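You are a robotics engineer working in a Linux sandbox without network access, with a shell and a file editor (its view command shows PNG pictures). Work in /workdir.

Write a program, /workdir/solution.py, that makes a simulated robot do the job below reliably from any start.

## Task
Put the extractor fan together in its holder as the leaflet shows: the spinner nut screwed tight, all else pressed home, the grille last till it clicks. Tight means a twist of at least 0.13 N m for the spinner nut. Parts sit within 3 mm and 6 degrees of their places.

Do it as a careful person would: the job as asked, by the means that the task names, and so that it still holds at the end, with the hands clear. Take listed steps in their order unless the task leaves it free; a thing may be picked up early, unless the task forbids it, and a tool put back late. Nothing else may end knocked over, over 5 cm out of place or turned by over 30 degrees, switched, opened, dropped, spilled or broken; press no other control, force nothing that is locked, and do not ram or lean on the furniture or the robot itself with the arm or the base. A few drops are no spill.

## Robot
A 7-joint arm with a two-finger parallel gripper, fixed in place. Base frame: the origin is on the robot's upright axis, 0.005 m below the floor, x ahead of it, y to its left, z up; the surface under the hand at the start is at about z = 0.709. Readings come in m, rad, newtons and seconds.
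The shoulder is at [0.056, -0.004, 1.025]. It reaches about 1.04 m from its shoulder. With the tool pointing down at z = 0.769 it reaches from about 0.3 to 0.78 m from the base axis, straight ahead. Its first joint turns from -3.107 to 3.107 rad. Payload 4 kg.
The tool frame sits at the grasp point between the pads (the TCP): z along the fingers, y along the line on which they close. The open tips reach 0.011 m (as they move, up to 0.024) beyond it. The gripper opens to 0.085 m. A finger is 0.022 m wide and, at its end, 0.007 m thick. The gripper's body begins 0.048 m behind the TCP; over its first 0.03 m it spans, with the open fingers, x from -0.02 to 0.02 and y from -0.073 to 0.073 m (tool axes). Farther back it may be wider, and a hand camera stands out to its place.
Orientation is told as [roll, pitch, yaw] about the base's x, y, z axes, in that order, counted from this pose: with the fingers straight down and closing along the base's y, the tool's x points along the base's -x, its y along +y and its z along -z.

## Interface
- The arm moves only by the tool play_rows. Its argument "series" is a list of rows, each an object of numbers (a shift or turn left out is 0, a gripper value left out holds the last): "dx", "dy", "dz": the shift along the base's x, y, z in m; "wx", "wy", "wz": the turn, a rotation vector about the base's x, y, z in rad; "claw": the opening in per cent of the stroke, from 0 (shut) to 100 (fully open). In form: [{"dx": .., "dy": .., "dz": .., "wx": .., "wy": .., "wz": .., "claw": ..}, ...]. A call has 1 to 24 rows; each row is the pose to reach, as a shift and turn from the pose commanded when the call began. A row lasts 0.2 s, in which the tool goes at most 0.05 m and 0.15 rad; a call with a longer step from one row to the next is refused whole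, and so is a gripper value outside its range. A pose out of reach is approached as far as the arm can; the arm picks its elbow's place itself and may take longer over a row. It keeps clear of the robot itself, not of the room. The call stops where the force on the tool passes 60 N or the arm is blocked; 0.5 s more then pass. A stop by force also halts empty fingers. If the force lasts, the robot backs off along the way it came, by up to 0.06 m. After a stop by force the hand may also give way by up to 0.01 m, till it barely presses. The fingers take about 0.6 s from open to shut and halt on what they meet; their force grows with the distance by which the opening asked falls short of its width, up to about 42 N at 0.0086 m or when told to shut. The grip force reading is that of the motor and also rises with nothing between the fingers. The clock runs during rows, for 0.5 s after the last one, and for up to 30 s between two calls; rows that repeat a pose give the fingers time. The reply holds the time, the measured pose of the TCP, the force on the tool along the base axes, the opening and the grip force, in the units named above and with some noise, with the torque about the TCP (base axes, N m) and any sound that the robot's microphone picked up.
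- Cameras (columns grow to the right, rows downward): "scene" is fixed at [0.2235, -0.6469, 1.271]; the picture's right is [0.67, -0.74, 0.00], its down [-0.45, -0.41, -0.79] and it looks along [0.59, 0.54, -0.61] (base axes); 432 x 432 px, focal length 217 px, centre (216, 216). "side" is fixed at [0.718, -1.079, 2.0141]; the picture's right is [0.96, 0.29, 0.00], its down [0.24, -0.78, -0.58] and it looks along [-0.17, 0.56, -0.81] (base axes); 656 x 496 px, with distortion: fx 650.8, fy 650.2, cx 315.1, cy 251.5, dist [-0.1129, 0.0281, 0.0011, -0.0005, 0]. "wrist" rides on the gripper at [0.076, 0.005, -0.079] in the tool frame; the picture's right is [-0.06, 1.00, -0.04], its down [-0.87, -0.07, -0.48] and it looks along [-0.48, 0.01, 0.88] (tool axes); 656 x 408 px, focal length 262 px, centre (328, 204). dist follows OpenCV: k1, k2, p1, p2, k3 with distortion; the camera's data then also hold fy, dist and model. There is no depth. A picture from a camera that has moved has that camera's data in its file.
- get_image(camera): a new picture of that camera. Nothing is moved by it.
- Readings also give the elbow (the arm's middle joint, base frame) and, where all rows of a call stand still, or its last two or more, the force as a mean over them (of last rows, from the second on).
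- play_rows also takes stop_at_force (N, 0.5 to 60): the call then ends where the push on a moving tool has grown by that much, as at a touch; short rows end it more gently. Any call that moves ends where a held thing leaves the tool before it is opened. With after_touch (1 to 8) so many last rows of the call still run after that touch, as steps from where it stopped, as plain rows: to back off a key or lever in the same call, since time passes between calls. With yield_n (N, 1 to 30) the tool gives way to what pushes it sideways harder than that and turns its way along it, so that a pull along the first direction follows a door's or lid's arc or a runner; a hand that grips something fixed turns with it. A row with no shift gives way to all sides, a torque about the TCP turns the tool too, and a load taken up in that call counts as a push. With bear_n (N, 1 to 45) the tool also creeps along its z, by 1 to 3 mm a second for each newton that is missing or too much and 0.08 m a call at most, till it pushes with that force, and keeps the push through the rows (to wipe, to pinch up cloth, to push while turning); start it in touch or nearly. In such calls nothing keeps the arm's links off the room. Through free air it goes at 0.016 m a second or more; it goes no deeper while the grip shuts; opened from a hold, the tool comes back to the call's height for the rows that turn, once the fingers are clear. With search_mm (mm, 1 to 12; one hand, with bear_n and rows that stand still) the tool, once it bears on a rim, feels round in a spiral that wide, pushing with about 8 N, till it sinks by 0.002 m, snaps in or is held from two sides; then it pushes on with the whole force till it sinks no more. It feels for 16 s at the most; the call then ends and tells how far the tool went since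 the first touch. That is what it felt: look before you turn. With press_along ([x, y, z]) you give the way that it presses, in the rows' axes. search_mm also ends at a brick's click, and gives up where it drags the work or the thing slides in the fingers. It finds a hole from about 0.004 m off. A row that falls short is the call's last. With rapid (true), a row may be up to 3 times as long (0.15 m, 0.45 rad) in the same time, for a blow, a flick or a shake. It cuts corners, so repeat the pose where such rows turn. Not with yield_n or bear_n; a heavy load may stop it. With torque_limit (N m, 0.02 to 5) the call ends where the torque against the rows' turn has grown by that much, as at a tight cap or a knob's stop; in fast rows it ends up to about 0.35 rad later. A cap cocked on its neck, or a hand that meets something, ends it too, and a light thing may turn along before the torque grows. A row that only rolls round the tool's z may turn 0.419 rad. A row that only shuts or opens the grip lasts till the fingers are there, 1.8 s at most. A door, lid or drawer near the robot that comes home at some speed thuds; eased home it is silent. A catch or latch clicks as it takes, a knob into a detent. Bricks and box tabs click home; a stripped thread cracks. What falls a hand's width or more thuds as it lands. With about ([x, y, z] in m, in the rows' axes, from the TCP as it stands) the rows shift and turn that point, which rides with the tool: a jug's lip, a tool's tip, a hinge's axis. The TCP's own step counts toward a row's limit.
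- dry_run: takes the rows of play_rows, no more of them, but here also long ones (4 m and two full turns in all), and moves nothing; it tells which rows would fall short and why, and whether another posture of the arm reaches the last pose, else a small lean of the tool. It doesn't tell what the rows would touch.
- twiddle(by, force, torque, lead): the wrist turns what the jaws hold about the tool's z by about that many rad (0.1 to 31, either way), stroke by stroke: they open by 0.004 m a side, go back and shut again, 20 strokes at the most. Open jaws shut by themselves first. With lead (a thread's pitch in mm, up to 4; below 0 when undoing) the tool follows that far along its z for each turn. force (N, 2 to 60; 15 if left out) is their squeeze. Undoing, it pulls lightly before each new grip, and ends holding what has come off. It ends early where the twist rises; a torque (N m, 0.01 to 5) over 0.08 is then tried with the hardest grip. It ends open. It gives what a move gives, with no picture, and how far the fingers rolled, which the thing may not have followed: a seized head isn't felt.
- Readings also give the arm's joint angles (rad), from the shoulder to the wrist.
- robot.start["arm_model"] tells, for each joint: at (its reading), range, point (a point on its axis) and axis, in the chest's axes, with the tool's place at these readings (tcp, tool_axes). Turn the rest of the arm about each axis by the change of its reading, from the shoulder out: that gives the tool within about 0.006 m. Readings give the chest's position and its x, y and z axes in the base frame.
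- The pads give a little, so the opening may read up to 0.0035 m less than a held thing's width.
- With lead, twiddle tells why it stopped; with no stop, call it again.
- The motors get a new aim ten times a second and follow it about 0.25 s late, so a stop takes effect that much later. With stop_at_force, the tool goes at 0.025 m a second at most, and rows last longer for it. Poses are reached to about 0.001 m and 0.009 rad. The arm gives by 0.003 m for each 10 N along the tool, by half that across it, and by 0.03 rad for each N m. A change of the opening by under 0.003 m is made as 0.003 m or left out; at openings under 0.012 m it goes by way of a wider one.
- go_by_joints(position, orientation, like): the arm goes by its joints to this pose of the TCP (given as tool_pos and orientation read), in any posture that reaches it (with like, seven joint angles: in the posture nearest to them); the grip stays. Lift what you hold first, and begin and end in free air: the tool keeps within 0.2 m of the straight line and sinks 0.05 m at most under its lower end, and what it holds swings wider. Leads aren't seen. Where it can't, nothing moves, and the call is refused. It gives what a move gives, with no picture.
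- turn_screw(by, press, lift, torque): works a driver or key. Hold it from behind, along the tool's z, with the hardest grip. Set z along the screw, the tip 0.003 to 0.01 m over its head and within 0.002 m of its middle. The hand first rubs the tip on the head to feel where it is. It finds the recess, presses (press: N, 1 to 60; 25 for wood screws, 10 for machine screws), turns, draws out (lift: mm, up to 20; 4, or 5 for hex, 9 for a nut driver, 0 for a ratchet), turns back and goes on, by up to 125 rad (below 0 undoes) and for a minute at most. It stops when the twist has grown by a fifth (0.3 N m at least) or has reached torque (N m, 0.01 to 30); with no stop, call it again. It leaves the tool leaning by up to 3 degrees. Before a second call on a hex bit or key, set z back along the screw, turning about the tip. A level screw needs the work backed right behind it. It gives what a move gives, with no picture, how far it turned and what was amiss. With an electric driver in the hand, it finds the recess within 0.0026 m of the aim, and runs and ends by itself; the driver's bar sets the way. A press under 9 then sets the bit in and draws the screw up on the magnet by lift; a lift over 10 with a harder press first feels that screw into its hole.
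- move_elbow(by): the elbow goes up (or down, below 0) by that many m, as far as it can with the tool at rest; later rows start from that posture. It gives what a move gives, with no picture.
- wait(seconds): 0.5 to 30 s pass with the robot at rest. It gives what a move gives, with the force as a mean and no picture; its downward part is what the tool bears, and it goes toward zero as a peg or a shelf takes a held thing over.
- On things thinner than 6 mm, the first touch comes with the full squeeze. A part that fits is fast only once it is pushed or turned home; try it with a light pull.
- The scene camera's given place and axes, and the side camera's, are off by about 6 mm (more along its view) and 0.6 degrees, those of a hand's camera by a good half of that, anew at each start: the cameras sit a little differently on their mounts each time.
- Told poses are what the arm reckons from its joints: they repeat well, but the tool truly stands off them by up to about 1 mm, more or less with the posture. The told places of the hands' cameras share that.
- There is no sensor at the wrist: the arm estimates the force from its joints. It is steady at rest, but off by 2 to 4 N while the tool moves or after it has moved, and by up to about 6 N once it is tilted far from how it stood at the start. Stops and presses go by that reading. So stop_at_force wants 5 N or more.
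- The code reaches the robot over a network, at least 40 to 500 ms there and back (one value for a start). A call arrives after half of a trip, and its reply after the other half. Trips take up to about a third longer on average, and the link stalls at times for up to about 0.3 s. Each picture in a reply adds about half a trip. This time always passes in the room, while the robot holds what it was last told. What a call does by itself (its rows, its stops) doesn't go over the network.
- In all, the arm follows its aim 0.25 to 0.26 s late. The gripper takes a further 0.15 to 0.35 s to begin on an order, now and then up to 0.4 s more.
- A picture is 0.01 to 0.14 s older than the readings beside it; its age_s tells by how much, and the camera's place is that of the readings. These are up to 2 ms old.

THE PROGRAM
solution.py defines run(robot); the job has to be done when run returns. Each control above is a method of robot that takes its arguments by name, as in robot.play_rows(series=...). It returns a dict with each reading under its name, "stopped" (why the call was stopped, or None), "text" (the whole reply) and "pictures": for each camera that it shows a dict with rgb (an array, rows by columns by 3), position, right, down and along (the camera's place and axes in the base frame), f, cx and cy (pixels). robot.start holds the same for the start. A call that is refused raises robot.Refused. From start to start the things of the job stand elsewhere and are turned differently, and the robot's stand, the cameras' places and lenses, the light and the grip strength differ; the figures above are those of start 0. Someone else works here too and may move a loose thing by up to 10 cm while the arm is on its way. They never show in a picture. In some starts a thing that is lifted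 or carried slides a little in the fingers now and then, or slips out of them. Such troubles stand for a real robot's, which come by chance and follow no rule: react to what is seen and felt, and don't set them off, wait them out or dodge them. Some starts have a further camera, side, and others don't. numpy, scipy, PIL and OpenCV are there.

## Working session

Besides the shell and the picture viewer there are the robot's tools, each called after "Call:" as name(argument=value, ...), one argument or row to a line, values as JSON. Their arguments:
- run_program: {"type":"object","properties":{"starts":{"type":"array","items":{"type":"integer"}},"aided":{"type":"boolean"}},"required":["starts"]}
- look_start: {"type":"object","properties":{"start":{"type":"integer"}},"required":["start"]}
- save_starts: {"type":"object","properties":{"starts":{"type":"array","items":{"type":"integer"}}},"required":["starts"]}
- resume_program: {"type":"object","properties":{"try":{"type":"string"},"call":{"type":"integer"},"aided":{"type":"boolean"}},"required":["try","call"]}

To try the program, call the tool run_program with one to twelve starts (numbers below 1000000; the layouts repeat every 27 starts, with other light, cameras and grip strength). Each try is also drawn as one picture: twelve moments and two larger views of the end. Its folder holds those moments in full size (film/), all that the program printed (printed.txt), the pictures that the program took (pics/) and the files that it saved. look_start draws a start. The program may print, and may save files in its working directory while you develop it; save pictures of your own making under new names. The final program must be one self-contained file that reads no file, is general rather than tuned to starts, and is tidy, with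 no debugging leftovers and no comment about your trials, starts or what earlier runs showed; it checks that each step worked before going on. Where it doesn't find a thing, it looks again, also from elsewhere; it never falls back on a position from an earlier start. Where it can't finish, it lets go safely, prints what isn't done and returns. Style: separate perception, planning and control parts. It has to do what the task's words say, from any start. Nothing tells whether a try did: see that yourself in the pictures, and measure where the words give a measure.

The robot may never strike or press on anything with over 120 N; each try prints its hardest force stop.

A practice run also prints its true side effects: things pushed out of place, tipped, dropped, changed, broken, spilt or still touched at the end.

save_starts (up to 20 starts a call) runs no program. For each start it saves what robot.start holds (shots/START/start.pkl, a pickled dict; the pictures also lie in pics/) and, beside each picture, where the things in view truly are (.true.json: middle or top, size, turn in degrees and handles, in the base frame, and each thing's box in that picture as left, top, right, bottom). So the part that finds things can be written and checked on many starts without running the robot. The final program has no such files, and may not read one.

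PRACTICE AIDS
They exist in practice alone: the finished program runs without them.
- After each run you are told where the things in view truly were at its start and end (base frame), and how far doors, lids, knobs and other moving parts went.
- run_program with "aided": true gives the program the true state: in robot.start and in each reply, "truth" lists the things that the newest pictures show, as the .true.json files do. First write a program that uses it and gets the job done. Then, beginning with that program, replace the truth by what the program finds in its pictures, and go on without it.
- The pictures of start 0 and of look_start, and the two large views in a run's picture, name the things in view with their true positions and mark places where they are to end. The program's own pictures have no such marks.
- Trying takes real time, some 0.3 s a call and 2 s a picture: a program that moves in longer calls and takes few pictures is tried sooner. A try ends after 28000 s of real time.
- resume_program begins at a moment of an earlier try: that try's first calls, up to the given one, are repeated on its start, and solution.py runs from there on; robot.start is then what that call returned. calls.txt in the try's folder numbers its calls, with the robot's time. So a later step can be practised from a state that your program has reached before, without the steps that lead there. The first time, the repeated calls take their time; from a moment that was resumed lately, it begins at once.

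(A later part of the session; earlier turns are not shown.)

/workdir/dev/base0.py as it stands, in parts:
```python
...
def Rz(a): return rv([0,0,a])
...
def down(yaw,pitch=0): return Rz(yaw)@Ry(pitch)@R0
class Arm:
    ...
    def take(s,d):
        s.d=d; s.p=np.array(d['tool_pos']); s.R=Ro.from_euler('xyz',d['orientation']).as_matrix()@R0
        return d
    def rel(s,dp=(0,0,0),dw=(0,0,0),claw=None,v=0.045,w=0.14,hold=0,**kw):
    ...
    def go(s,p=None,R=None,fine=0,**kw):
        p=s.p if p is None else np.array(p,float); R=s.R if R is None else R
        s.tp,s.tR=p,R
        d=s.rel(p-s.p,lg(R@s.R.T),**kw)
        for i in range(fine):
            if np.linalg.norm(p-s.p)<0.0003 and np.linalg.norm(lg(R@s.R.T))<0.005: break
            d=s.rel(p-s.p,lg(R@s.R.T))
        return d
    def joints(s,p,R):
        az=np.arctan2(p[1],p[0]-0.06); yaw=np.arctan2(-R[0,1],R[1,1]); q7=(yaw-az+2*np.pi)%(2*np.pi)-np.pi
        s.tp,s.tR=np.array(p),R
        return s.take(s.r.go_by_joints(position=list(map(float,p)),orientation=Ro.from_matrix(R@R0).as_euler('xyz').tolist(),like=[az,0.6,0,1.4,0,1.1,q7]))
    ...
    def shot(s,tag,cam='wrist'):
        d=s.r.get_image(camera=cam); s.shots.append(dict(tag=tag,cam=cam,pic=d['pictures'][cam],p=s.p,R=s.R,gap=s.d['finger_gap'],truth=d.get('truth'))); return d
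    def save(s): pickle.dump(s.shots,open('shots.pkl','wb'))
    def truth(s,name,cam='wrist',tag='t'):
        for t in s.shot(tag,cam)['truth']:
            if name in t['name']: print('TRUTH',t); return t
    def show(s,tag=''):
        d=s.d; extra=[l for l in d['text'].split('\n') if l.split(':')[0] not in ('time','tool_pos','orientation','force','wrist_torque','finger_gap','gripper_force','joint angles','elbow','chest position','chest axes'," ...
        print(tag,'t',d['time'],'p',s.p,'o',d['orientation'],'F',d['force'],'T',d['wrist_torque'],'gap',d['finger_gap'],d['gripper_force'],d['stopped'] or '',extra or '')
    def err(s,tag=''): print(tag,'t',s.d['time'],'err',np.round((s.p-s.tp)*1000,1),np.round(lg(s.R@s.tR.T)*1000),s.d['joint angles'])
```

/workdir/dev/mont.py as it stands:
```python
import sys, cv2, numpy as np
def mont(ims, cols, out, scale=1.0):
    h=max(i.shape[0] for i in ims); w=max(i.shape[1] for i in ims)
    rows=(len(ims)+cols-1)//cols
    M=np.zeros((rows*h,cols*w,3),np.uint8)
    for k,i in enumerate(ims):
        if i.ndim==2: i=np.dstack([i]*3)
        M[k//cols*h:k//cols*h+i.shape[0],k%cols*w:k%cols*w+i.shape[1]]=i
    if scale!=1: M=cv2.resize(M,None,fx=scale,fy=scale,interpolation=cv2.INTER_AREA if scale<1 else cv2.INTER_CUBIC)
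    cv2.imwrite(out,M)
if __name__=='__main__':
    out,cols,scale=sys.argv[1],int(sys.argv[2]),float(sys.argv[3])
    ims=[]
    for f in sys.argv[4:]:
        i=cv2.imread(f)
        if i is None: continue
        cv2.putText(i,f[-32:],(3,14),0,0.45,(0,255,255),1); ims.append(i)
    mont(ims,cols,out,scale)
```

View /workdir/tmp/a.png

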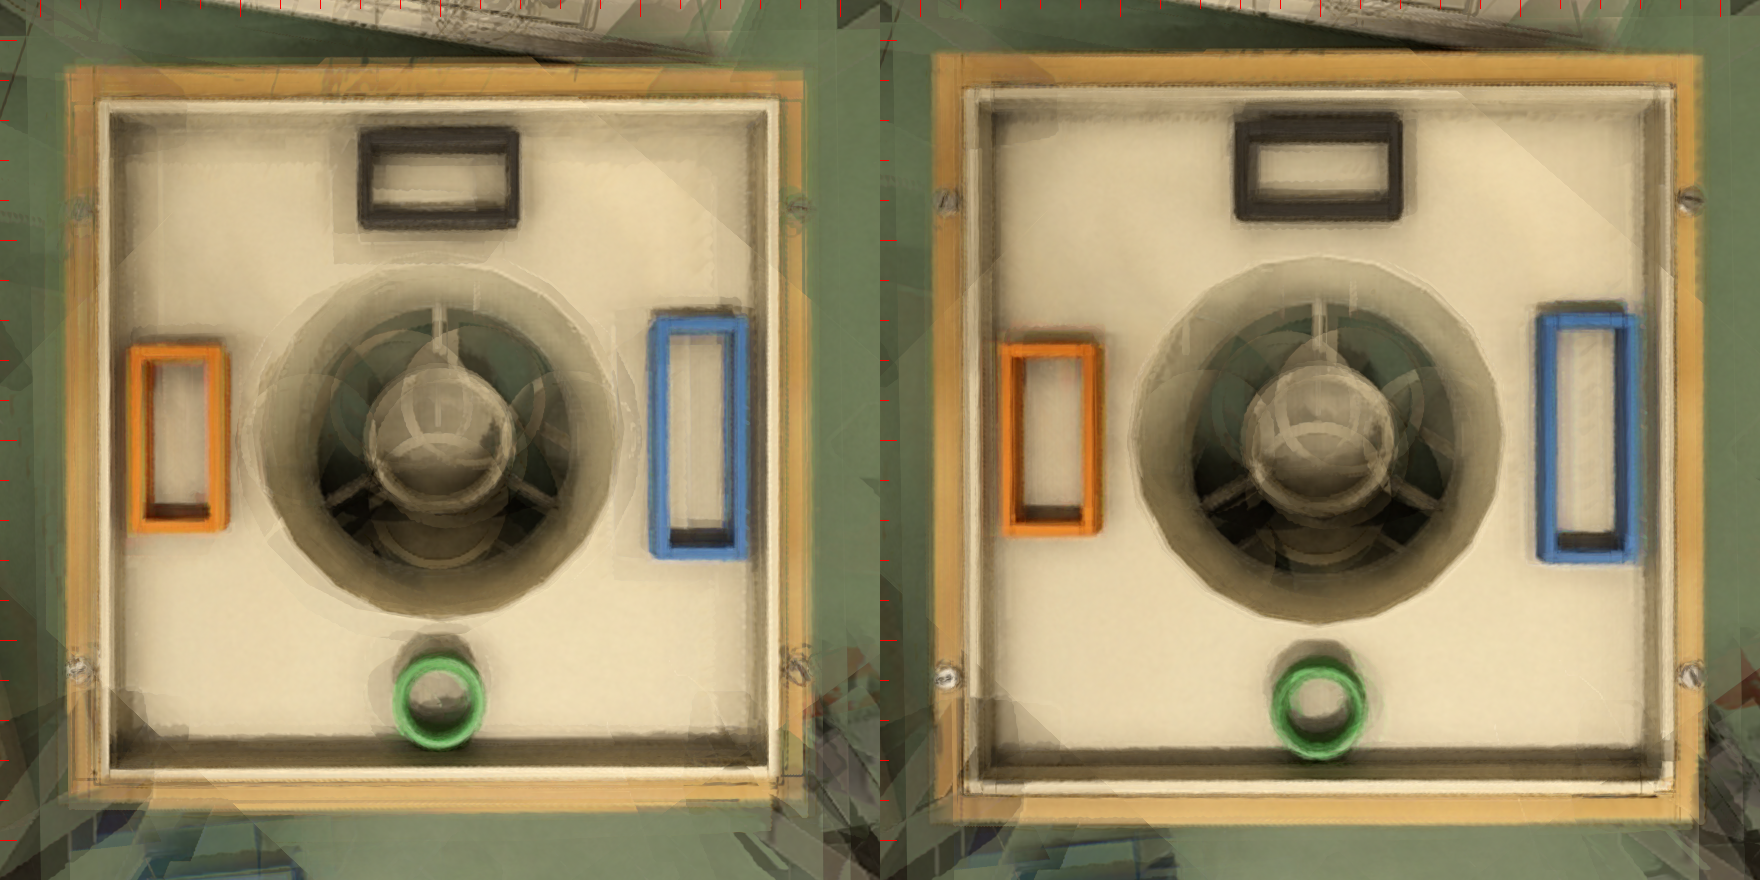

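```bash
cd /workdir && mkdir -p src && cat > src/a_head.py <<'E'
"""Assemble the extractor fan in its holder, in the order of the leaflet.

Sections: geometry, models, perception, planning, control, and the job itself.
Poses are 4 x 4 matrices in the base frame; lengths are metres unless marked as mm.
"""
import itertools
import re
from dataclasses import dataclass, field
from functools import cached_property, lru_cache

import cv2
import numpy as np
from scipy.optimize import least_squares
from scipy.spatial.transform import Rotation

# ======================================================================================
# Geometry
# ======================================================================================

MM = 0.001
X, Y, Z = np.eye(3)
TOOL_DOWN = np.diag([-1.0, 1.0, -1.0, 1.0])


def frame(axes=None, origin=(0, 0, 0)):
    pose = np.eye(4)
    if axes is not None:
        pose[:3, :3] = axes
    pose[:3, 3] = origin
    return pose


def shift(vector):
    return frame(origin=vector)


def turn(rotvec):
    return frame(cv2.Rodrigues(np.asarray(rotvec, float))[0])


def rotvec_of(pose):
    return Rotation.from_matrix(pose[:3, :3]).as_rotvec()


def inverse(pose):
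    return np.linalg.inv(pose)


def apply(pose, points):
    return np.asarray(points) @ pose[:3, :3].T + pose[:3, 3]


def norm(vectors):
    return np.linalg.norm(vectors, axis=-1)


def unit(vectors):
    return vectors / np.maximum(norm(vectors), 1e-12)[..., None]


def wrap(angle, period=2 * np.pi):
    return (angle + period / 2) % period - period / 2


def heading(vector):
    return float(np.arctan2(vector[1], vector[0]))


def angle_between(a, b):
    return float(np.arccos(np.clip(a @ b, -1, 1)))


def turned(pose, rotvec, pivot=None):
    """The pose turned about a base-frame axis through the pivot (its own origin by default)."""
    pivot = pose[:3, 3] if pivot is None else pivot
    return shift(pivot) @ turn(rotvec) @ shift(-pivot) @ pose


def apart(a, b):
    """Distance and angle between two poses."""
    return float(norm(a[:3, 3] - b[:3, 3])), float(norm(rotvec_of(a @ inverse(b))))


class Block:
    """A box, given by its half sizes and its pose."""

    def __init__(self, half, pose):
        self.half, self.pose, self.round = np.asarray(half, float), pose, False

    def distance(self, points):
        excess = np.abs((points - self.pose[:3, 3]) @ self.pose[:3, :3]) - self.half
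        return norm(np.maximum(excess, 0)) + np.minimum(excess.max(-1), 0)

    def rings(self):
        corners = np.array([[1, 1, 1], [-1, 1, 1], [-1, -1, 1], [1, -1, 1]]) * self.half
        return apply(self.pose, corners * [1, 1, -1]), apply(self.pose, corners)


class Drum:
    """An upright cylinder or blunt cone."""

    def __init__(self, radii, levels, at):
        self.radii, self.levels, self.at, self.round = radii, levels, np.asarray(at, float), True

    def distance(self, points):
        z = points[..., 2]
        out = norm(points[..., :2] - self.at) - np.interp(z, self.levels, self.radii)
        over = np.maximum(self.levels[0] - z, z - self.levels[1])
        return np.hypot(np.maximum(out, 0), np.maximum(over, 0)) + np.minimum(np.maximum(out, over), 0)

    def rings(self):
        angles = np.linspace(0, 2 * np.pi, 40, endpoint=False)
        circle = np.c_[np.cos(angles), np.sin(angles), 0 * angles]
        return [circle * r + [*self.at, z] for r, z in zip(self.radii, self.levels)]


class Shape:
    """Solids less holes. The bulk also takes up room, but shows no edges to go by."""

    def __init__(self, solids, holes=(), bulk=()):
        self.solids, self.holes, self.bulk = list(solids), list(holes), list(bulk)

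    def distance(self, points, with_bulk=False):
        """Signed distance of the points from the surface."""
        pieces = self.solids + (self.bulk if with_bulk else [])
        distance = np.min([piece.distance(points) for piece in pieces], axis=0)
        for hole in self.holes:
            distance = np.maximum(distance, -hole.distance(points))
        return distance

    @cached_property
    def corners(self):
        return np.vstack([ring for piece in self.solids + self.bulk for ring in piece.rings()])

    @cached_property
    def radius(self):
        return float(norm(self.corners).max())

    @cached_property
    def edges(self):
        """Samples along the edges: points, directions, both faces' normals, and if creased."""
        samples = []

        def add(start, end, first, second, creased):
            length = norm(end - start)
            count = max(1, round(length / max(2.5 * MM, length / 20)))
            for share in (np.arange(count) + 0.5) / count:
                samples.append((start + share * (end - start), unit(end - start), first, second, creased))

        for piece in self.solids + self.holes:
            low, high = piece.rings()
            solid = piece in self.solids
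            sides = unit(np.cross(np.roll(low, -1, 0) - low, high - low)) * (1 if solid else -1)
            up = unit(high.mean(0) - low.mean(0))
            for i, side in enumerate(sides):
                j = (i + 1) % len(sides)
                add(high[i], high[j], side, up, True)
                add(low[i], low[j], side, -up, True)
                if solid:
                    add(low[i], high[i], side, sides[i - 1], not piece.round)
        return [np.array(column) for column in zip(*samples)]

    def hides(self, points, eye, depth):
        """Whether the shape blocks the first stretch of the way from each point to the eye."""
        steps = np.geomspace(1.2 * MM, depth, 18)
        probes = points[:, None] + unit(eye - points)[:, None] * steps[:, None]
        return (self.distance(probes) < -0.2 * MM).any(1)

    def visible_edges(self, eye):
        points, along, first, second, creased = self.edges
        one, other = ((eye - points) * first).sum(1) > 0, ((eye - points) * second).sum(1) > 0
        seen = np.flatnonzero((one != other) | (one & creased))
        seen = seen[~self.hides(points[seen], eye, self.radius)]
        return points[seen], along[seen]


E
cat > dev/measure.py <<'E'
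import sys,pickle; sys.path.insert(0,'dev')
exec(open('src/a_head.py').read())
from mont import mont
np.set_printoptions(precision=2,suppress=True,linewidth=200)
S=pickle.load(open('runs/005_start4/shots.pkl','rb')); cal=np.load('tmp/cal.npy')
class V:
    def __init__(s,d):
        p=d['pic']; s.rgb=p['rgb']; s.im=p['rgb'].astype('f4'); s.f=p['f']; s.c=np.array([p['cx']-.5,p['cy']-.5]); s.tag=d['tag']; s.tool=frame(d['R'],d['p']); s.gap=d['gap']
        s.cam=frame(np.array([p['right'],p['down'],p['along']]).T,p['position'])@shift(cal[:3])@turn(cal[3:])
    def px(s,P):
        q=apply(inverse(s.cam),P); return s.c+s.f*q[...,:2]/q[...,2:]
def draw(v,shape,pose,r,sz=420,ctr=None):
    c=v.px(pose[:3,3] if ctr is None else ctr); k=sz/2/(r*v.f/norm(v.cam[:3,3]-pose[:3,3]))
    I=cv2.warpAffine(v.rgb[...,::-1],np.array([[k,0,sz/2-k*c[0]],[0,k,sz/2-k*c[1]]]),(sz,sz),flags=cv2.INTER_CUBIC)
    P,_=shape.visible_edges(apply(inverse(pose),v.cam[:3,3]))
    for u in (v.px(apply(pose,P))-c)*k+sz/2: cv2.circle(I,tuple(np.round(u).astype(int).tolist()),1,(255,0,255),-1)
    return I
def fit(views,make,x,sig,reaches=(6,4,3,2,2,1.5)):
    x=np.array(x,float); x0=x.copy(); sig=np.array(sig,float)
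    for reach in reaches:
        sh,pose=make(x); allP=sh.edges[0]; key={tuple(p):i for i,p in enumerate(allP)}
        W=[apply(pose,allP)]
        for k in range(len(x)):
            for sg in (1,-1):
                y=x.copy(); y[k]+=1e-3*sg; s2,p2=make(y)
                if len(s2.edges[0])==len(allP): break
            W.append(W[0]+sg*(apply(p2,s2.edges[0])-W[0]))
        J=[];R=[];Wt=[]
        for v in views:
            P,T=sh.visible_edges(apply(inverse(pose),v.cam[:3,3])); idx=np.array([key[tuple(p)] for p in P])
            u=v.px(apply(pose,P)); t=unit(v.px(apply(pose,P+1e-4*T))-u); n=t[:,::-1]*[1,-1]
            o=np.arange(-reach-1,reach+1.01,.5); prof=0
            for a in(-1,0,1):
                g=(u[:,None]+a*t[:,None]+n[:,None]*o[:,None]).astype('f4'); prof=prof+cv2.remap(v.im,g[...,0],g[...,1],cv2.INTER_CUBIC)/3
            g=norm(prof[:,2:]-prof[:,:-2]); o=o[2:-2]; m=g[:,1:-1]
            sc=np.where((m>=g[:,2:])&(m>g[:,:-2]),m,0)*np.exp(-o**2/reach**2); b=sc.argmax(1); i=np.arange(len(b))
            l,c,r=g[i,b],g[i,b+1],g[i,b+2]; off=o[b]+.25*(r-l)/np.maximum(2*c-l-r,1e-3)
            ok=(sc[i,b]>4)&(u>5).all(1)&(u<[650,402]).all(1)
            J.append(np.array([((v.px(w[idx])-u)*n).sum(1)/1e-3 for w in W[1:]]).T[ok]); R.append(off[ok]); Wt.append(np.minimum(c[ok]/25,1))
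        J=np.vstack(J);R=np.concatenate(R);Wt=np.concatenate(Wt); dx=0*x
        for it in range(8):
            e=R-J@dx; w=Wt/(1+(e/(reach/4))**2)
            dx=np.linalg.solve(J.T@(J*w[:,None])+np.diag(sig**-2),J.T@(w*R)+(x0-x)/sig**2)
        x+=dx
    print(x,'med',np.median(abs(e)),len(e)); return x
s,sz=0.192/0.176,0.046/0.044
def B(hx,hy,z0,z1,at=(0,0)): return Block(np.array([hx*s,hy*s,(z1-z0)/2*sz])*MM,shift(np.array([at[0]*s,at[1]*s,(z0+z1)/2*sz])*MM))
def D(r,z0,z1,at=(0,0),top=None): return Drum((r*s*MM,(top or r)*s*MM),(z0*sz*MM,z1*sz*MM),np.array(at)*s*MM)
def P(x): return shift(x[:3]*MM)@turn(Z*np.radians(x[3]))
VS=[V(d) for d in S]
if __name__=='__main__':
  ims=[]
  def housing(x):
    off,cl,wall,hs,ro,ri,hr,rd,rci,rco,zc,zf,hh,zh,zt=x[4:]
    so=[B(hh,hh,zt,zh),B(ro,ro,0,hr)]; ho=[B(ri,ri,0,hr+.01)]
    return so,ho
  def sockets(x):
    off,cl,wall,hs,rd=x[4:9]; o=cl+wall
    so=[B(8+o,27+o,0,hs,(off,0)),B(8+o,20+o,0,hs,(-x[9],0)),B(17+o,8+o,0,hs,(0,x[10])),D(8+o,0,hs,(0,-x[11]))]
    ho=[B(8+cl,27+cl,0,hs+.01,(off,0)),B(8+cl,20+cl,0,hs+.01,(-x[9],0)),B(17+cl,8+cl,0,hs+.01,(0,x[10])),D(8+cl,0,hs+.01,(0,-x[11])),D(rd,-.01,0)]
    return Shape(so,ho),P(x)
  vs=[v for v in VS if v.tag=='housing']
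  x=fit(vs,sockets,[618,-192,736.5,-97,66,.5,3,6,46,66,66,66],[5]*12,(3,2,2,1.5,1.5)); H=P(x); ims+=[draw(vs[4],*sockets(x),.1)]
  f=lambda x:(Shape([B(x[0],x[0],x[2]-.01,x[2])],[B(x[1],x[1],x[2]-.01,x[2])]),H); print('rim'); fit(vs,f,[85,82,6],[5]*3,(2,2,1.5))
  f=lambda x:(Shape([B(x[0],x[3],x[1],x[2])]),H); print('holder'); x=fit(vs,f,[96,-66,-2,96],[5]*4);  ims+=[draw(vs[0],*f(x),.18)]
  f=lambda x:(Shape([D(x[0],x[2]-.01,x[2],x[3:5])],[D(x[1],x[2]-.01,x[2],x[3:5])]),H); print('cup'); x=fit([vs[i] for i in(0,1,4,5,7)],f,[23.5,20.5,-50,0,0],[9]*5,(3,3,2,2,1.5));  ims+=[draw(vs[k],*f(x),.04,ctr=H[:3,3]-.05*Z) for k in (0,5)]
  vs=[v for v in VS if v.tag=='grille']
  f=lambda x:(Shape([B(x[4],x[4],0,x[5]),D(x[6],x[5],x[7])]),P(x)); print('grille'); x=fit(vs,f,[594,94,667,-172,88,28,18,44],[5]*8); ims+=[draw(vs[2],*f(x),.15),draw(vs[3],*f(x),.06,ctr=P(x)[:3,3]+.03*Z)]
  vs=[v for v in VS if v.tag=='nut']
  f=lambda x:(Shape([D(x[4],0,x[5]),D(x[8],x[5],x[7],top=x[6])]),P(x)); print('nut'); x=fit(vs,f,[553,-426,667,0,13,12,6,18,12.5],[5]*9); ims+=[draw(vs[0],*f(x),.03)]
  vs=[v for v in VS if v.tag=='motor']
  f=lambda x:(Shape([D(x[4],-35,x[5]),D(x[6],x[5],x[7]),D(x[4]+.1,x[8],x[9])]),P(x)@turn(Y*np.pi/2)); print('motor'); x=fit(vs,f,[479,-550,689,-129,20,-3,3,35,-25,-13],[5]*10); ims+=[draw(vs[k],*f(x),.05) for k in (0,2)]
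  vs=[v for v in VS if v.tag=='imp']
  def imp(x):
    bl=[Block(np.array([(x[7]-13)/2*s,x[8],x[11]])*MM,turn(Z*k*np.pi/3)@shift(np.array([(x[7]+13)/2*s,0,x[9]*sz])*MM)@turn(X*np.radians(x[10]))) for k in range(6)]
    return Shape([D(x[4],0,x[5])]+bl,[D(x[6],x[5]-.01,x[5])]),P(x)
  print('imp'); x=fit(vs,imp,[467,-400,667,157,14,25,3.4,43,10,7,35,1],[5]*12); ims+=[draw(vs[k],*imp(x),.06) for k in (0,1,2)]
  mont(ims,4,'tmp/a.png')
E
python3 dev/measure.py
```

```text
[ 618.36 -191.78  734.17  -96.89   66.29    0.57    2.81    6.65   46.43   66.37   66.49   66.31] med 0.4436915927117906 8388
rim
[85.32 82.48  7.48] med 0.4697266072150053 2245
holder
[ 98.23 -62.99  -0.8   97.86] med 0.46984516871420423 742
cup
[ 23.29  19.77 -40.65  -0.02  -0.14] med 0.3740384917260461 806
grille
[ 594.1    94.09  666.02 -171.89   88.1    28.51   20.33   42.71] med 0.33787201144952217 630
nut
[ 552.84 -426.74  665.91   -0.64   12.47   12.3     7.08   18.05   12.43] med 0.3653197864287432 578
motor
[ 478.28 -550.76  687.6  -128.     20.04   -0.86    2.28   32.71  -25.03  -10.96] med 0.39942459024129984 738
imp
[ 467.51 -400.36  668.65  156.88   15.21   21.66    3.37   42.99    9.07    4.02   28.55    0.02] med 0.39700581668750434 1605
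```

View /workdir/tmp/a.png

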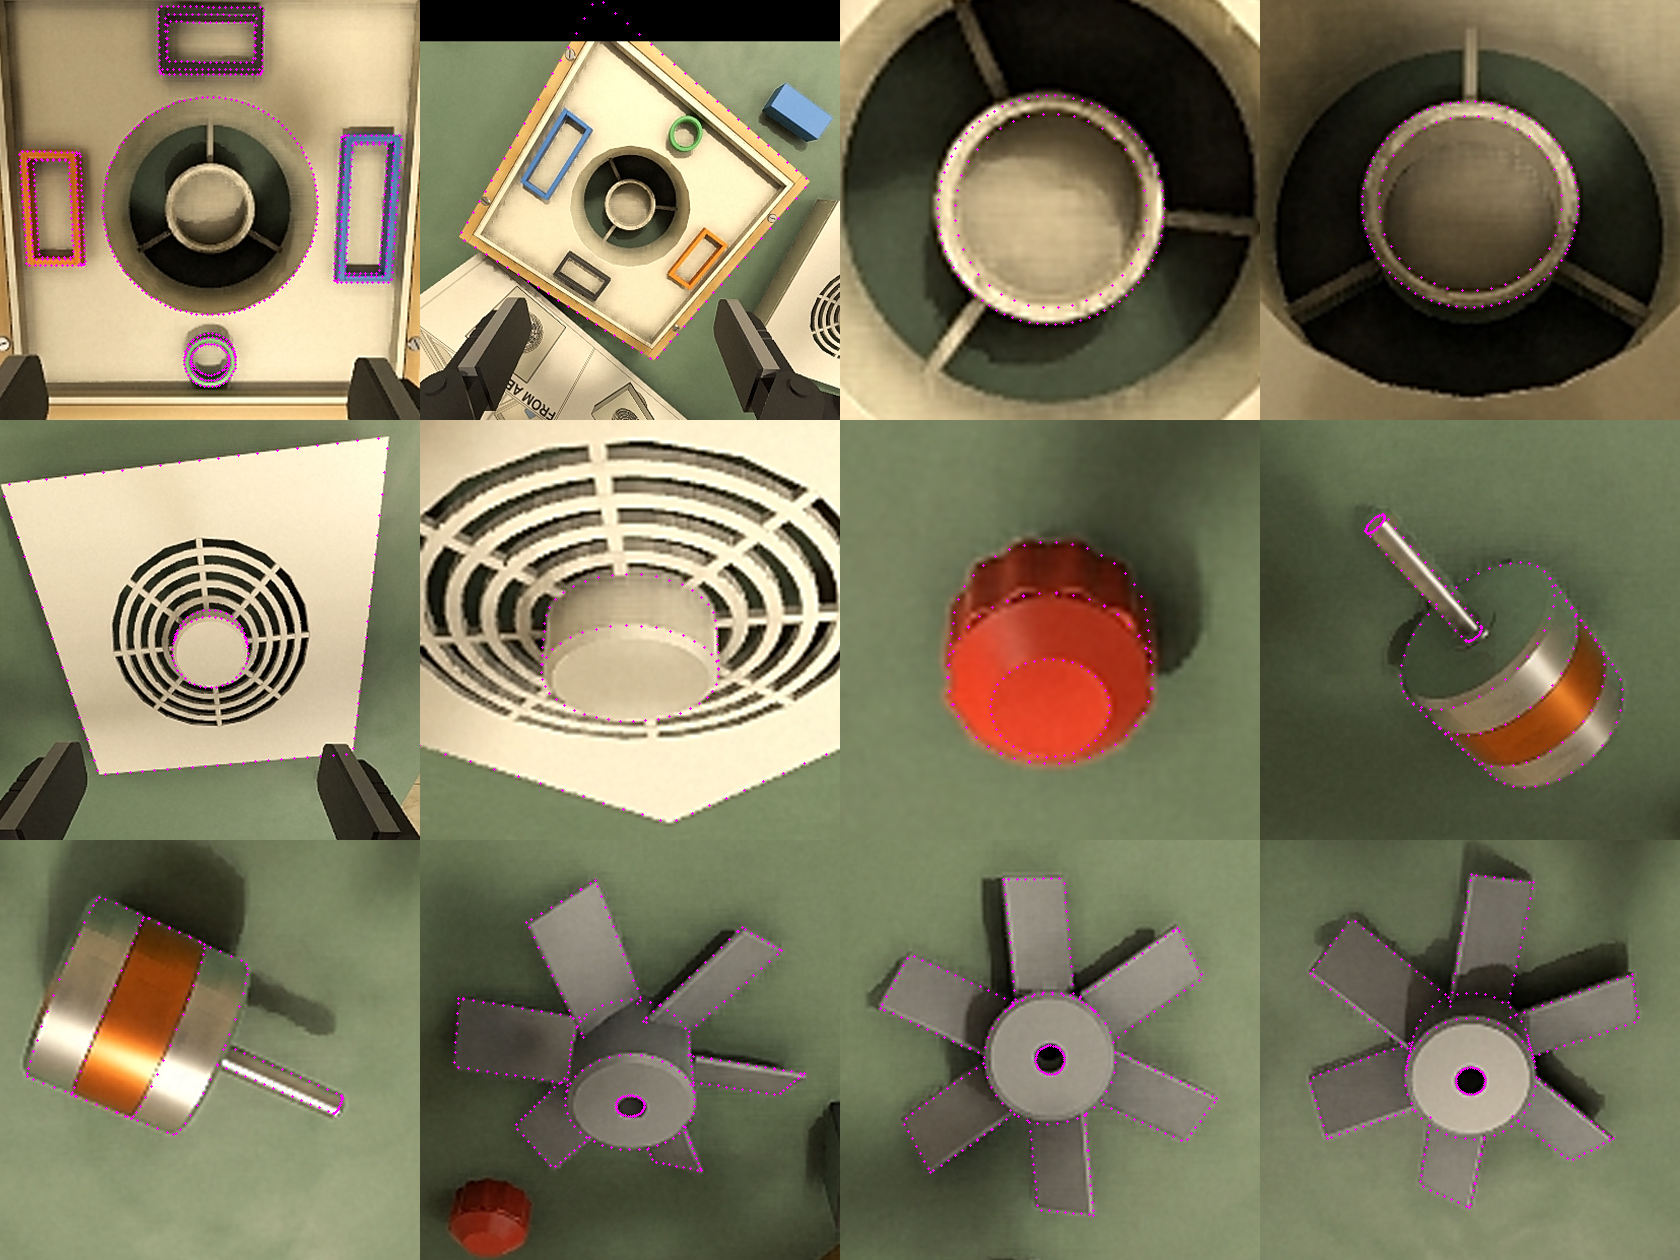

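```bash
cd /workdir
cat > dev/exp1.py <<'E'
D=np.radians
ZT=0.6668; S=0.192/0.176; SZ=1.045; H=np.array([0.6184,-0.1918,0.735]); HY=D(-96.9)
def tip(g): return 0.011+np.sqrt(0.05715**2-(g/2-0.0049)**2)-0.0436
def claw(g): return min(100,g/0.0852*100)
def pick(a,p,R,g,tag):
    a.go(p-0.05*R[:,2]+[0,0,0.03],R,claw=claw(g+0.02)); a.go(p-0.02*R[:,2],R); a.go(p,R,v=0.005,stop_at_force=8); a.show(tag+' at'); a.rel(claw=0); a.show(tag+' grip')
def still(a,n=2,**kw):
    return a.take(a.r.play_rows(series=[{'dx':0.0}]*n,**kw))
def motor(a):
    ax=Rz(D(-128.5))@[1,0,0]; b=np.array([0.4787,-0.5503,ZT+0.02*S])-0.015*SZ*ax
    R=down(D(51.5),D(-25)); a.joints([0.45,-0.5,0.9],R); a.err()
    p=b-0.008*R[:,2]; pick(a,p,R,0.044,'motor'); a.shot('held'); a.shot('s','side')
    a.rel([0,0,0.08]); R=down(D(51.5),D(65)); p=np.array([b[0],b[1],ZT+0.020*SZ])-0.008*R[:,2]
    a.go(p+[0,0,0.08],R); a.go(p+[0,0,0.01],R); a.err(); a.rel([0,0,-0.015],v=0.002,stop_at_force=6); a.show('down'); a.shot('s','side')
    a.rel(claw=75); a.rel(-0.05*R[:,2]+[0,0,0.03]); a.rel([0,0,0.1]); R=down(D(60)); a.go([b[0],b[1],ZT+0.13],R); t=a.truth('motor')
    p=np.array([t['centre'][0],t['centre'][1],ZT+0.036*SZ+0.0243+0.002]); pick(a,p,R,0.0065,'shaft'); a.truth('motor',tag='held')
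    a.rel([0,0,0.12]); a.go([H[0],H[1],a.p[2]],R); a.go([H[0],H[1],p[2]-ZT+H[2]-0.041*SZ+0.006],R,fine=1); a.show('over'); a.truth('motor',tag='over')
    a.rel([0,0,-0.03],v=0.002,stop_at_force=6); a.show('touch')
    still(a,bear_n=15,search_mm=4); a.show('search'); a.truth('motor')
    still(a,10,bear_n=40); a.show('press'); a.truth('motor')
    a.rel([0,0,0.012],v=0.002); a.show('ease'); a.rel([0,0,0.004],v=0.002); a.show('ease');  a.rel([0,0,0.002],v=0.002); a.show('pull')
    a.rel(claw=30); a.show('open'); a.rel([0,0,0.08]); a.truth('motor',tag='seated')
def impeller(a):
    R=down(D(67)); a.go([0.4675,-0.4004,0.85],R); p=np.array([0.4675,-0.4004,ZT+0.013*SZ+tip(0.033)]); pick(a,p,R,0.033,'imp'); a.truth('imp',tag='held')
    a.rel([0,0,0.14]); a.go([H[0],H[1],a.p[2]],R); a.go([H[0],H[1],p[2]-ZT+H[2]+0.025],R,fine=1); a.show('over'); a.truth('imp',tag='over')
    a.rel([0,0,-0.046],v=0.002,stop_at_force=6); a.show('touch')
    still(a,bear_n=15,search_mm=4); a.show('search'); a.truth('imp')
    still(a,10,bear_n=40); a.show('press'); a.truth('imp')
    a.rel([0,0,0.012],v=0.002); a.show('ease'); a.rel([0,0,0.004],v=0.002); a.show('ease');  a.rel([0,0,0.002],v=0.002); a.show('pull')
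    a.rel(claw=50); a.show('open'); a.rel([0,0,0.08]); a.truth('imp',tag='seated')
def nut(a):
    R=down(D(120)); a.go([0.553,-0.4265,0.85],R); p=np.array([0.553,-0.4265,ZT+0.003+tip(0.028)]); pick(a,p,R,0.028,'nut'); a.truth('nut',tag='held')
    a.rel([0,0,0.14]); a.go([H[0],H[1],a.p[2]],R); a.go([H[0],H[1],p[2]-ZT+H[2]+0.025],R,fine=1); a.show('over'); a.truth('nut',tag='over')
    a.rel([0,0,-0.03],v=0.002,stop_at_force=6); a.show('touch')
    still(a,bear_n=10,search_mm=3); a.show('search'); a.truth('nut')
    for i in range(2):
        a.take(a.r.twiddle(by=25,force=20,torque=0.2,lead=1.0)); a.show('twiddle'); a.truth('nut')
    a.rel(claw=50); a.show('open'); a.rel([0,0,0.08]); a.truth('nut',tag='seated')
def run(robot):
    a=Arm(robot)
    try:
        motor(a); impeller(a); nut(a)
    finally: a.save()
E
cat dev/base0.py dev/exp1.py > solution.py
cat > dev/last.sh <<'E'
#!/bin/bash
ls -d /workdir/runs/* | sort -V | tail -${1:-1}
E
chmod +x dev/last.sh
```

```text
(no output)
```

Call:
run_program(
  starts=[4],
  aided=true,
)

```text
start 4: the program ran to its end; ended at 287 s after 81 calls; force stops 0; side effects: none; picture: runs/006_start4/film.png
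truly, at the start (base frame, m): capacitor middle [0.481, -0.319, 0.678], turned -152.0 degrees; humidity sensor middle [0.477, 0.217, 0.678], turned -18.0 degrees; fan motor middle [0.479, -0.55, 0.689], turned -129.0 degrees; impeller middle [0.467, -0.4, 0.68], turned 157.0 degrees; spinner nut middle [0.553, -0.426, 0.676], turned -119.0 degrees; timer module middle [0.461, -0.091, 0.675], turned -1.0 degrees; terminal block middle [0.358, -0.472, 0.675], turned -177.0 degrees; front grille middle [0.594, 0.094, 0.69], turned -172.0 degrees; fan housing middle [0.618, -0.192, 0.705], turned -97.0 degrees; leaflet middle [0.902, -0.119, 0.799], turned -106.0 degrees
truly, at the end (base frame, m): capacitor middle [0.481, -0.319, 0.678], turned -152.0 degrees; humidity sensor middle [0.477, 0.217, 0.678], turned -18.0 degrees; fan motor middle [0.619, -0.191, 0.709], turned 53.0 degrees; impeller middle [0.619, -0.191, 0.724], turned 162.0 degrees; spinner nut middle [0.619, -0.191, 0.751], turned 82.0 degrees; timer module middle [0.461, -0.091, 0.675], turned -1.0 degrees; terminal block middle [0.358, -0.472, 0.675], turned -177.0 degrees; front grille middle [0.594, 0.094, 0.69], turned -172.0 degrees; fan housing middle [0.619, -0.191, 0.705], turned -97.0 degrees; leaflet middle [0.902, -0.119, 0.799], turned -106.0 degrees
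33 -0.426   0.6934] o [0.0, 0.002, 2.096] F [0.2, 1.6, 0.8] T [-0.35, 0.1, 0.28] gap 0.048 0.1  
nut grip t 130.8 p [ 0.5531 -0.426   0.693 ] o [0.0, 0.002, 2.096] F [-0.1, 1.5, 1.1] T [-0.33, 0.06, 0.24] gap 0.0271 63.6  ['mean force: [0.01, 1.52, 0.96]']
TRUTH {'name': 'spinner nut', 'centre': [0.553, -0.426, 0.676], 'size': [0.028, 0.028, 0.019], 'yaw': -119.0, 'tilt': 0, 'foot_top_z': [0.667, 0.686]}
over t 136.9 p [ 0.6182 -0.1919  0.7861] o [0.002, 0.0, 2.096] F [-0.9, 0.7, -0.9] T [0.0, -0.08, 0.12] gap 0.0271 63.6  
TRUTH {'name': 'spinner nut', 'centre': [0.618, -0.192, 0.77], 'size': [0.028, 0.028, 0.019], 'yaw': -119.0, 'tilt': 0, 'foot_top_z': [0.76, 0.779]}
touch t 140.0 p [ 0.6183 -0.1912  0.7728] o [0.009, -0.005, 2.096] F [0.7, -0.3, -0.7] T [0.03, 0.18, 0.05] gap 0.0264 63.2 stopped in row 10: the force on the tool changed by as much as was asked; the commanded pose now lies on the row's line, as far along as the tool got ["stopped in row 10: the force on the tool changed by as much as was asked; the commanded pose now lies on the row's line, as far along as the tool got"]
search t 157.3 p [ 0.6175 -0.1903  0.7726] o [0.009, 0.0, 2.11] F [-2.9, -0.6, 7.4] T [-0.16, -0.02, 0.19] gap 0.0259 63.9  ['mean force: [-0.07, -1.07, 6.42]', 'the tool went since the first touch: [-0.0007, 0.001, -0.0001]']
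TRUTH {'name': 'spinner nut', 'centre': [0.618, -0.191, 0.756], 'size': [0.028, 0.028, 0.019], 'yaw': -126.0, 'tilt': 0, 'foot_top_z': [0.746, 0.766]}
twiddle t 222.3 p [ 0.6185 -0.1913  0.7719] o [-0.012, 0.019, -0.525] F [-0.2, 2.0, 0.3] T [-0.33, -0.07, 0.21] gap 0.0391 0.1  ['mean force: [-0.13, 1.54, 0.26]', 'fingers rolled: 15.184', 'strokes: 6']
TRUTH {'name': 'spinner nut', 'centre': [0.618, -0.191, 0.753], 'size': [0.028, 0.028, 0.019], 'yaw': 82.0, 'tilt': 0, 'foot_top_z': [0.743, 0.763]}
twiddle t 283.3 p [ 0.6181 -0.1912  0.7712] o [-0.003, 0.018, -0.525] F [-1.0, 0.9, -0.5] T [0.11, -0.04, 0.23] gap 0.0391 0.1  ['mean force: [-1.04, 0.71, -0.81]', 'fingers rolled: 12.566', 'strokes: 5']
TRUTH {'name': 'spinner nut', 'centre': [0.619, -0.191, 0.751], 'size': [0.028, 0.028, 0.019], 'yaw': 82.0, 'tilt': 0, 'foot_top_z': [0.741, 0.76]}
open t 285.1 p [ 0.6182 -0.1911  0.7714] o [-0.003, 0.018, -0.525] F [-1.1, 1.0, -0.4] T [0.09, -0.05, 0.22] gap 0.042 0.1  ['mean force: [-1.04, 1.03, -0.42]']
TRUTH {'name': 'spinner nut', 'centre': [0.619, -0.191, 0.751], 'size': [0.028, 0.028, 0.019], 'yaw': 82.0, 'tilt': 0, 'foot_top_z': [0.741, 0.76]}
```

```bash
cd /workdir; sed -e "s/'size[^]]*], //; s/, 'box.*//; s/\['mean force[^']*'\]//; s/stopped in row \([0-9]*\): the force on the tool changed.*/STOP\1/" $(dev/last.sh)/printed.txt | head -42
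```

```text
 t 4.7 err [ 0.1  0.2 -0.1] [2. 3. 3.] [-1.103, 1.061, -0.016, 0.668, -0.38, 1.6, -1.121]
motor at t 9.9 p [ 0.486  -0.5406  0.6954] o [0.005, -0.44, 0.895] F [-1.2, 0.0, -0.5] T [-0.12, -0.17, 0.3] gap 0.0641 0.1  
motor grip t 11.9 p [ 0.4858 -0.5408  0.6964] o [0.003, -0.44, 0.895] F [-0.9, -0.4, -0.8] T [-0.08, -0.13, 0.33] gap 0.0432 63.6  
 t 19.3 err [-1.2 -0.8 -0.2] [-6.  1.  5.] [-0.271, 1.689, 0.916, 0.571, 0.154, 1.309, -1.944]
down t 21.9 p [ 0.4929 -0.5334  0.6918] o [-0.009, 1.14, 0.897] F [-0.2, 0.6, -2.5] T [-0.06, 0.22, 0.23] gap 0.0432 63.3 STOP8
TRUTH {'name': 'fan motor', 'centre': [0.488, -0.539, 0.703], 'yaw': 52.0, 'tilt': 0, 'foot_top_z': [0.667, 0.74]}
shaft at t 33.0 p [ 0.488  -0.5388  0.7306] o [0.0, -0.004, 1.049] F [-0.3, 0.4, -0.3] T [-0.12, -0.06, 0.16] gap 0.0264 0.0  
shaft grip t 34.6 p [ 0.4879 -0.5389  0.731 ] o [0.0, -0.003, 1.039] F [-1.2, 0.9, -0.8] T [-0.16, -0.1, 0.12] gap 0.0065 63.4  
TRUTH {'name': 'fan motor', 'centre': [0.488, -0.539, 0.703], 'yaw': 53.0, 'tilt': 0, 'foot_top_z': [0.667, 0.74]}
over t 40.9 p [ 0.6192 -0.1917  0.7622] o [0.002, 0.002, 1.053] F [0.2, 0.2, -2.7] T [0.02, 0.02, 0.18] gap 0.0065 63.1  
TRUTH {'name': 'fan motor', 'centre': [0.619, -0.192, 0.735], 'yaw': 53.0, 'tilt': 0, 'foot_top_z': [0.698, 0.772]}
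touch t 45.0 p [ 0.619  -0.1918  0.7361] o [0.002, 0.0, 1.051] F [-0.6, 1.7, -2.4] T [-0.23, 0.12, 0.06] gap 0.0065 63.4 STOP15
search t 62.4 p [ 0.6175 -0.1922  0.7357] o [-0.002, -0.005, 1.061] F [6.7, 8.3, 4.6] T [-0.04, 0.28, 0.06] gap 0.0065 63.3  ['mean force: [-0.37, 1.35, 6.48]', 'the tool went since the first touch: [-0.0015, -0.0004, -0.0002]']
TRUTH {'name': 'fan motor', 'centre': [0.617, -0.192, 0.709], 'yaw': 53.0, 'tilt': 0, 'foot_top_z': [0.672, 0.745]}
press t 65.3 p [ 0.6175 -0.1923  0.7357] o [-0.002, -0.008, 1.063] F [-6.5, 12.7, 37.7] T [0.16, 0.57, 0.11] gap 0.0065 63.2  
TRUTH {'name': 'fan motor', 'centre': [0.618, -0.192, 0.709], 'yaw': 53.0, 'tilt': 0, 'foot_top_z': [0.672, 0.745]}
ease t 67.5 p [ 0.6175 -0.1923  0.7357] o [-0.002, -0.01, 1.063] F [0.7, 10.3, 19.5] T [0.09, 0.36, 0.15] gap 0.0065 63.1  
ease t 68.7 p [ 0.6175 -0.1923  0.7357] o [-0.002, -0.01, 1.063] F [3.2, 9.2, 12.9] T [0.07, 0.31, 0.14] gap 0.0065 63.6  
pull t 69.6 p [ 0.6175 -0.1923  0.7357] o [-0.002, -0.01, 1.063] F [4.6, 8.8, 9.7] T [0.07, 0.25, 0.12] gap 0.0065 63.1  
open t 71.7 p [ 0.6175 -0.1923  0.7357] o [-0.002, -0.008, 1.063] F [1.0, 0.6, -0.5] T [-0.11, 0.22, 0.12] gap 0.0259 0.0  
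TRUTH {'name': 'fan motor', 'centre': [0.618, -0.192, 0.709], 'yaw': 53.0, 'tilt': 0, 'foot_top_z': [0.672, 0.745]}
imp at t 79.7 p [ 0.4672 -0.3999  0.7037] o [0.005, 0.005, 1.163] F [-0.4, 0.0, 0.5] T [-0.04, 0.01, 0.16] gap 0.0528 0.1  
imp grip t 81.2 p [ 0.467  -0.3999  0.7034] o [0.005, 0.005, 1.163] F [0.2, 0.3, 0.7] T [-0.08, 0.04, 0.16] gap 0.0329 63.8  
TRUTH {'name': 'impeller', 'centre': [0.467, -0.4, 0.68], 'yaw': 157.0, 'tilt': 0, 'foot_top_z': [0.667, 0.693]}
over t 89.2 p [ 0.6185 -0.1903  0.7977] o [0.004, 0.002, 1.168] F [-0.9, 2.4, -2.3] T [-0.31, -0.16, 0.18] gap 0.0324 63.3  
TRUTH {'name': 'impeller', 'centre': [0.618, -0.191, 0.774], 'yaw': 162.0, 'tilt': 1, 'foot_top_z': [0.76, 0.788]}
touch t 94.8 p [ 0.6181 -0.1909  0.7517] o [-0.002, -0.003, 1.166] F [-0.3, -2.2, -0.4] T [0.18, 0.0, 0.16] gap 0.0324 64.0  
search t 112.3 p [ 0.6171 -0.1924  0.7489] o [-0.002, -0.002, 1.163] F [10.5, 1.2, 6.2] T [0.03, 0.12, 0.19] gap 0.0324 63.9  ['mean force: [0.55, -0.63, 7.06]', 'the tool went since the first touch: [-0.0014, -0.0014, -0.0001]']
TRUTH {'name': 'impeller', 'centre': [0.617, -0.192, 0.725], 'yaw': 162.0, 'tilt': 0, 'foot_top_z': [0.712, 0.739]}
press t 115.3 p [ 0.6176 -0.1924  0.7478] o [-0.003, -0.004, 1.161] F [-1.3, 5.9, 39.2] T [0.13, 0.52, 0.16] gap 0.0324 63.3  ['mean force: [0.41, 5.18, 34.02]', 'heard: snap']
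TRUTH {'name': 'impeller', 'centre': [0.617, -0.192, 0.724], 'yaw': 162.0, 'tilt': 0, 'foot_top_z': [0.711, 0.737]}
ease t 117.5 p [ 0.6176 -0.1924  0.7478] o [-0.004, -0.005, 1.161] F [5.9, 3.5, 20.9] T [0.08, 0.29, 0.15] gap 0.0324 63.2  
ease t 118.7 p [ 0.6176 -0.1923  0.7478] o [-0.005, -0.005, 1.161] F [8.5, 2.4, 14.1] T [0.07, 0.2, 0.17] gap 0.0324 63.5  
pull t 119.6 p [ 0.6176 -0.1923  0.7478] o [-0.005, -0.005, 1.161] F [9.9, 1.9, 11.0] T [0.07, 0.18, 0.17] gap 0.0324 63.9  
open t 121.3 p [ 0.6175 -0.1923  0.7477] o [-0.004, -0.003, 1.161] F [0.1, -1.1, 0.3] T [0.02, 0.15, 0.19] gap 0.0432 0.1  
TRUTH {'name': 'impeller', 'centre': [0.618, -0.192, 0.724], 'yaw': 162.0, 'tilt': 0, 'foot_top_z': [0.711, 0.737]}
nut at t 129.3 p [ 0.5533 -0.426   0.6934] o [0.0, 0.002, 2.096] F [0.2, 1.6, 0.8] T [-0.35, 0.1, 0.28] gap 0.048 0.1  
nut grip t 130.8 p [ 0.5531 -0.426   0.693 ] o [0.0, 0.002, 2.096] F [-0.1, 1.5, 1.1] T [-0.33, 0.06, 0.24] gap 0.0271 63.6  
TRUTH {'name': 'spinner nut', 'centre': [0.553, -0.426, 0.676], 'yaw': -119.0, 'tilt': 0, 'foot_top_z': [0.667, 0.686]}
over t 136.9 p [ 0.6182 -0.1919  0.7861] o [0.002, 0.0, 2.096] F [-0.9, 0.7, -0.9] T [0.0, -0.08, 0.12] gap 0.0271 63.6  
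TRUTH {'name': 'spinner nut', 'centre': [0.618, -0.192, 0.77], 'yaw': -119.0, 'tilt': 0, 'foot_top_z': [0.76, 0.779]}
touch t 140.0 p [ 0.6183 -0.1912  0.7728] o [0.009, -0.005, 2.096] F [0.7, -0.3, -0.7] T [0.03, 0.18, 0.05] gap 0.0264 63.2 STOP10
```

```bash
cd /workdir && grep -n heard $(dev/last.sh)/printed.txt | cut -c1-20,380-; tail -8 $(dev/last.sh)/calls.txt; python3 - <<'E'
import sys,pickle,cv2,numpy as np; sys.path.insert(0,'dev')
from mont import mont
S=pickle.load(open('runs/006_start4/shots.pkl','rb')); print([(i,s['tag']) for i,s in enumerate(S)])
ims=[]
for i in (0,1,2,4,5,8,9,10,13,14,15,19):
    s=S[i]; im=s['pic']['rgb'][...,::-1]
    if s['cam']=='side': im=cv2.resize(im[250:480,300:620],(520,374),interpolation=cv2.INTER_CUBIC)
    else: im=im[34:,68:588]
    ims.append(im)
mont(ims,3,'tmp/a.png',0.9)
E
```

```text
12:touch t 45.0 p [ pose now lies on the row's line, as far along as the tool got"]
30:press t 115.3 p [
74 157.5 s get_image
75 222.3 s twiddle
76 222.5 s get_image
77 283.3 s twiddle
78 283.4 s get_image
79 285.1 s play_rows
80 286.4 s play_rows
81 286.6 s get_image
[(0, 'held'), (1, 's'), (2, 's'), (3, 't'), (4, 'held'), (5, 'over'), (6, 't'), (7, 't'), (8, 'seated'), (9, 'held'), (10, 'over'), (11, 't'), (12, 't'), (13, 'seated'), (14, 'held'), (15, 'over'), (16, 't'), (17, 't'), (18, 't'), (19, 'seated')]
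```

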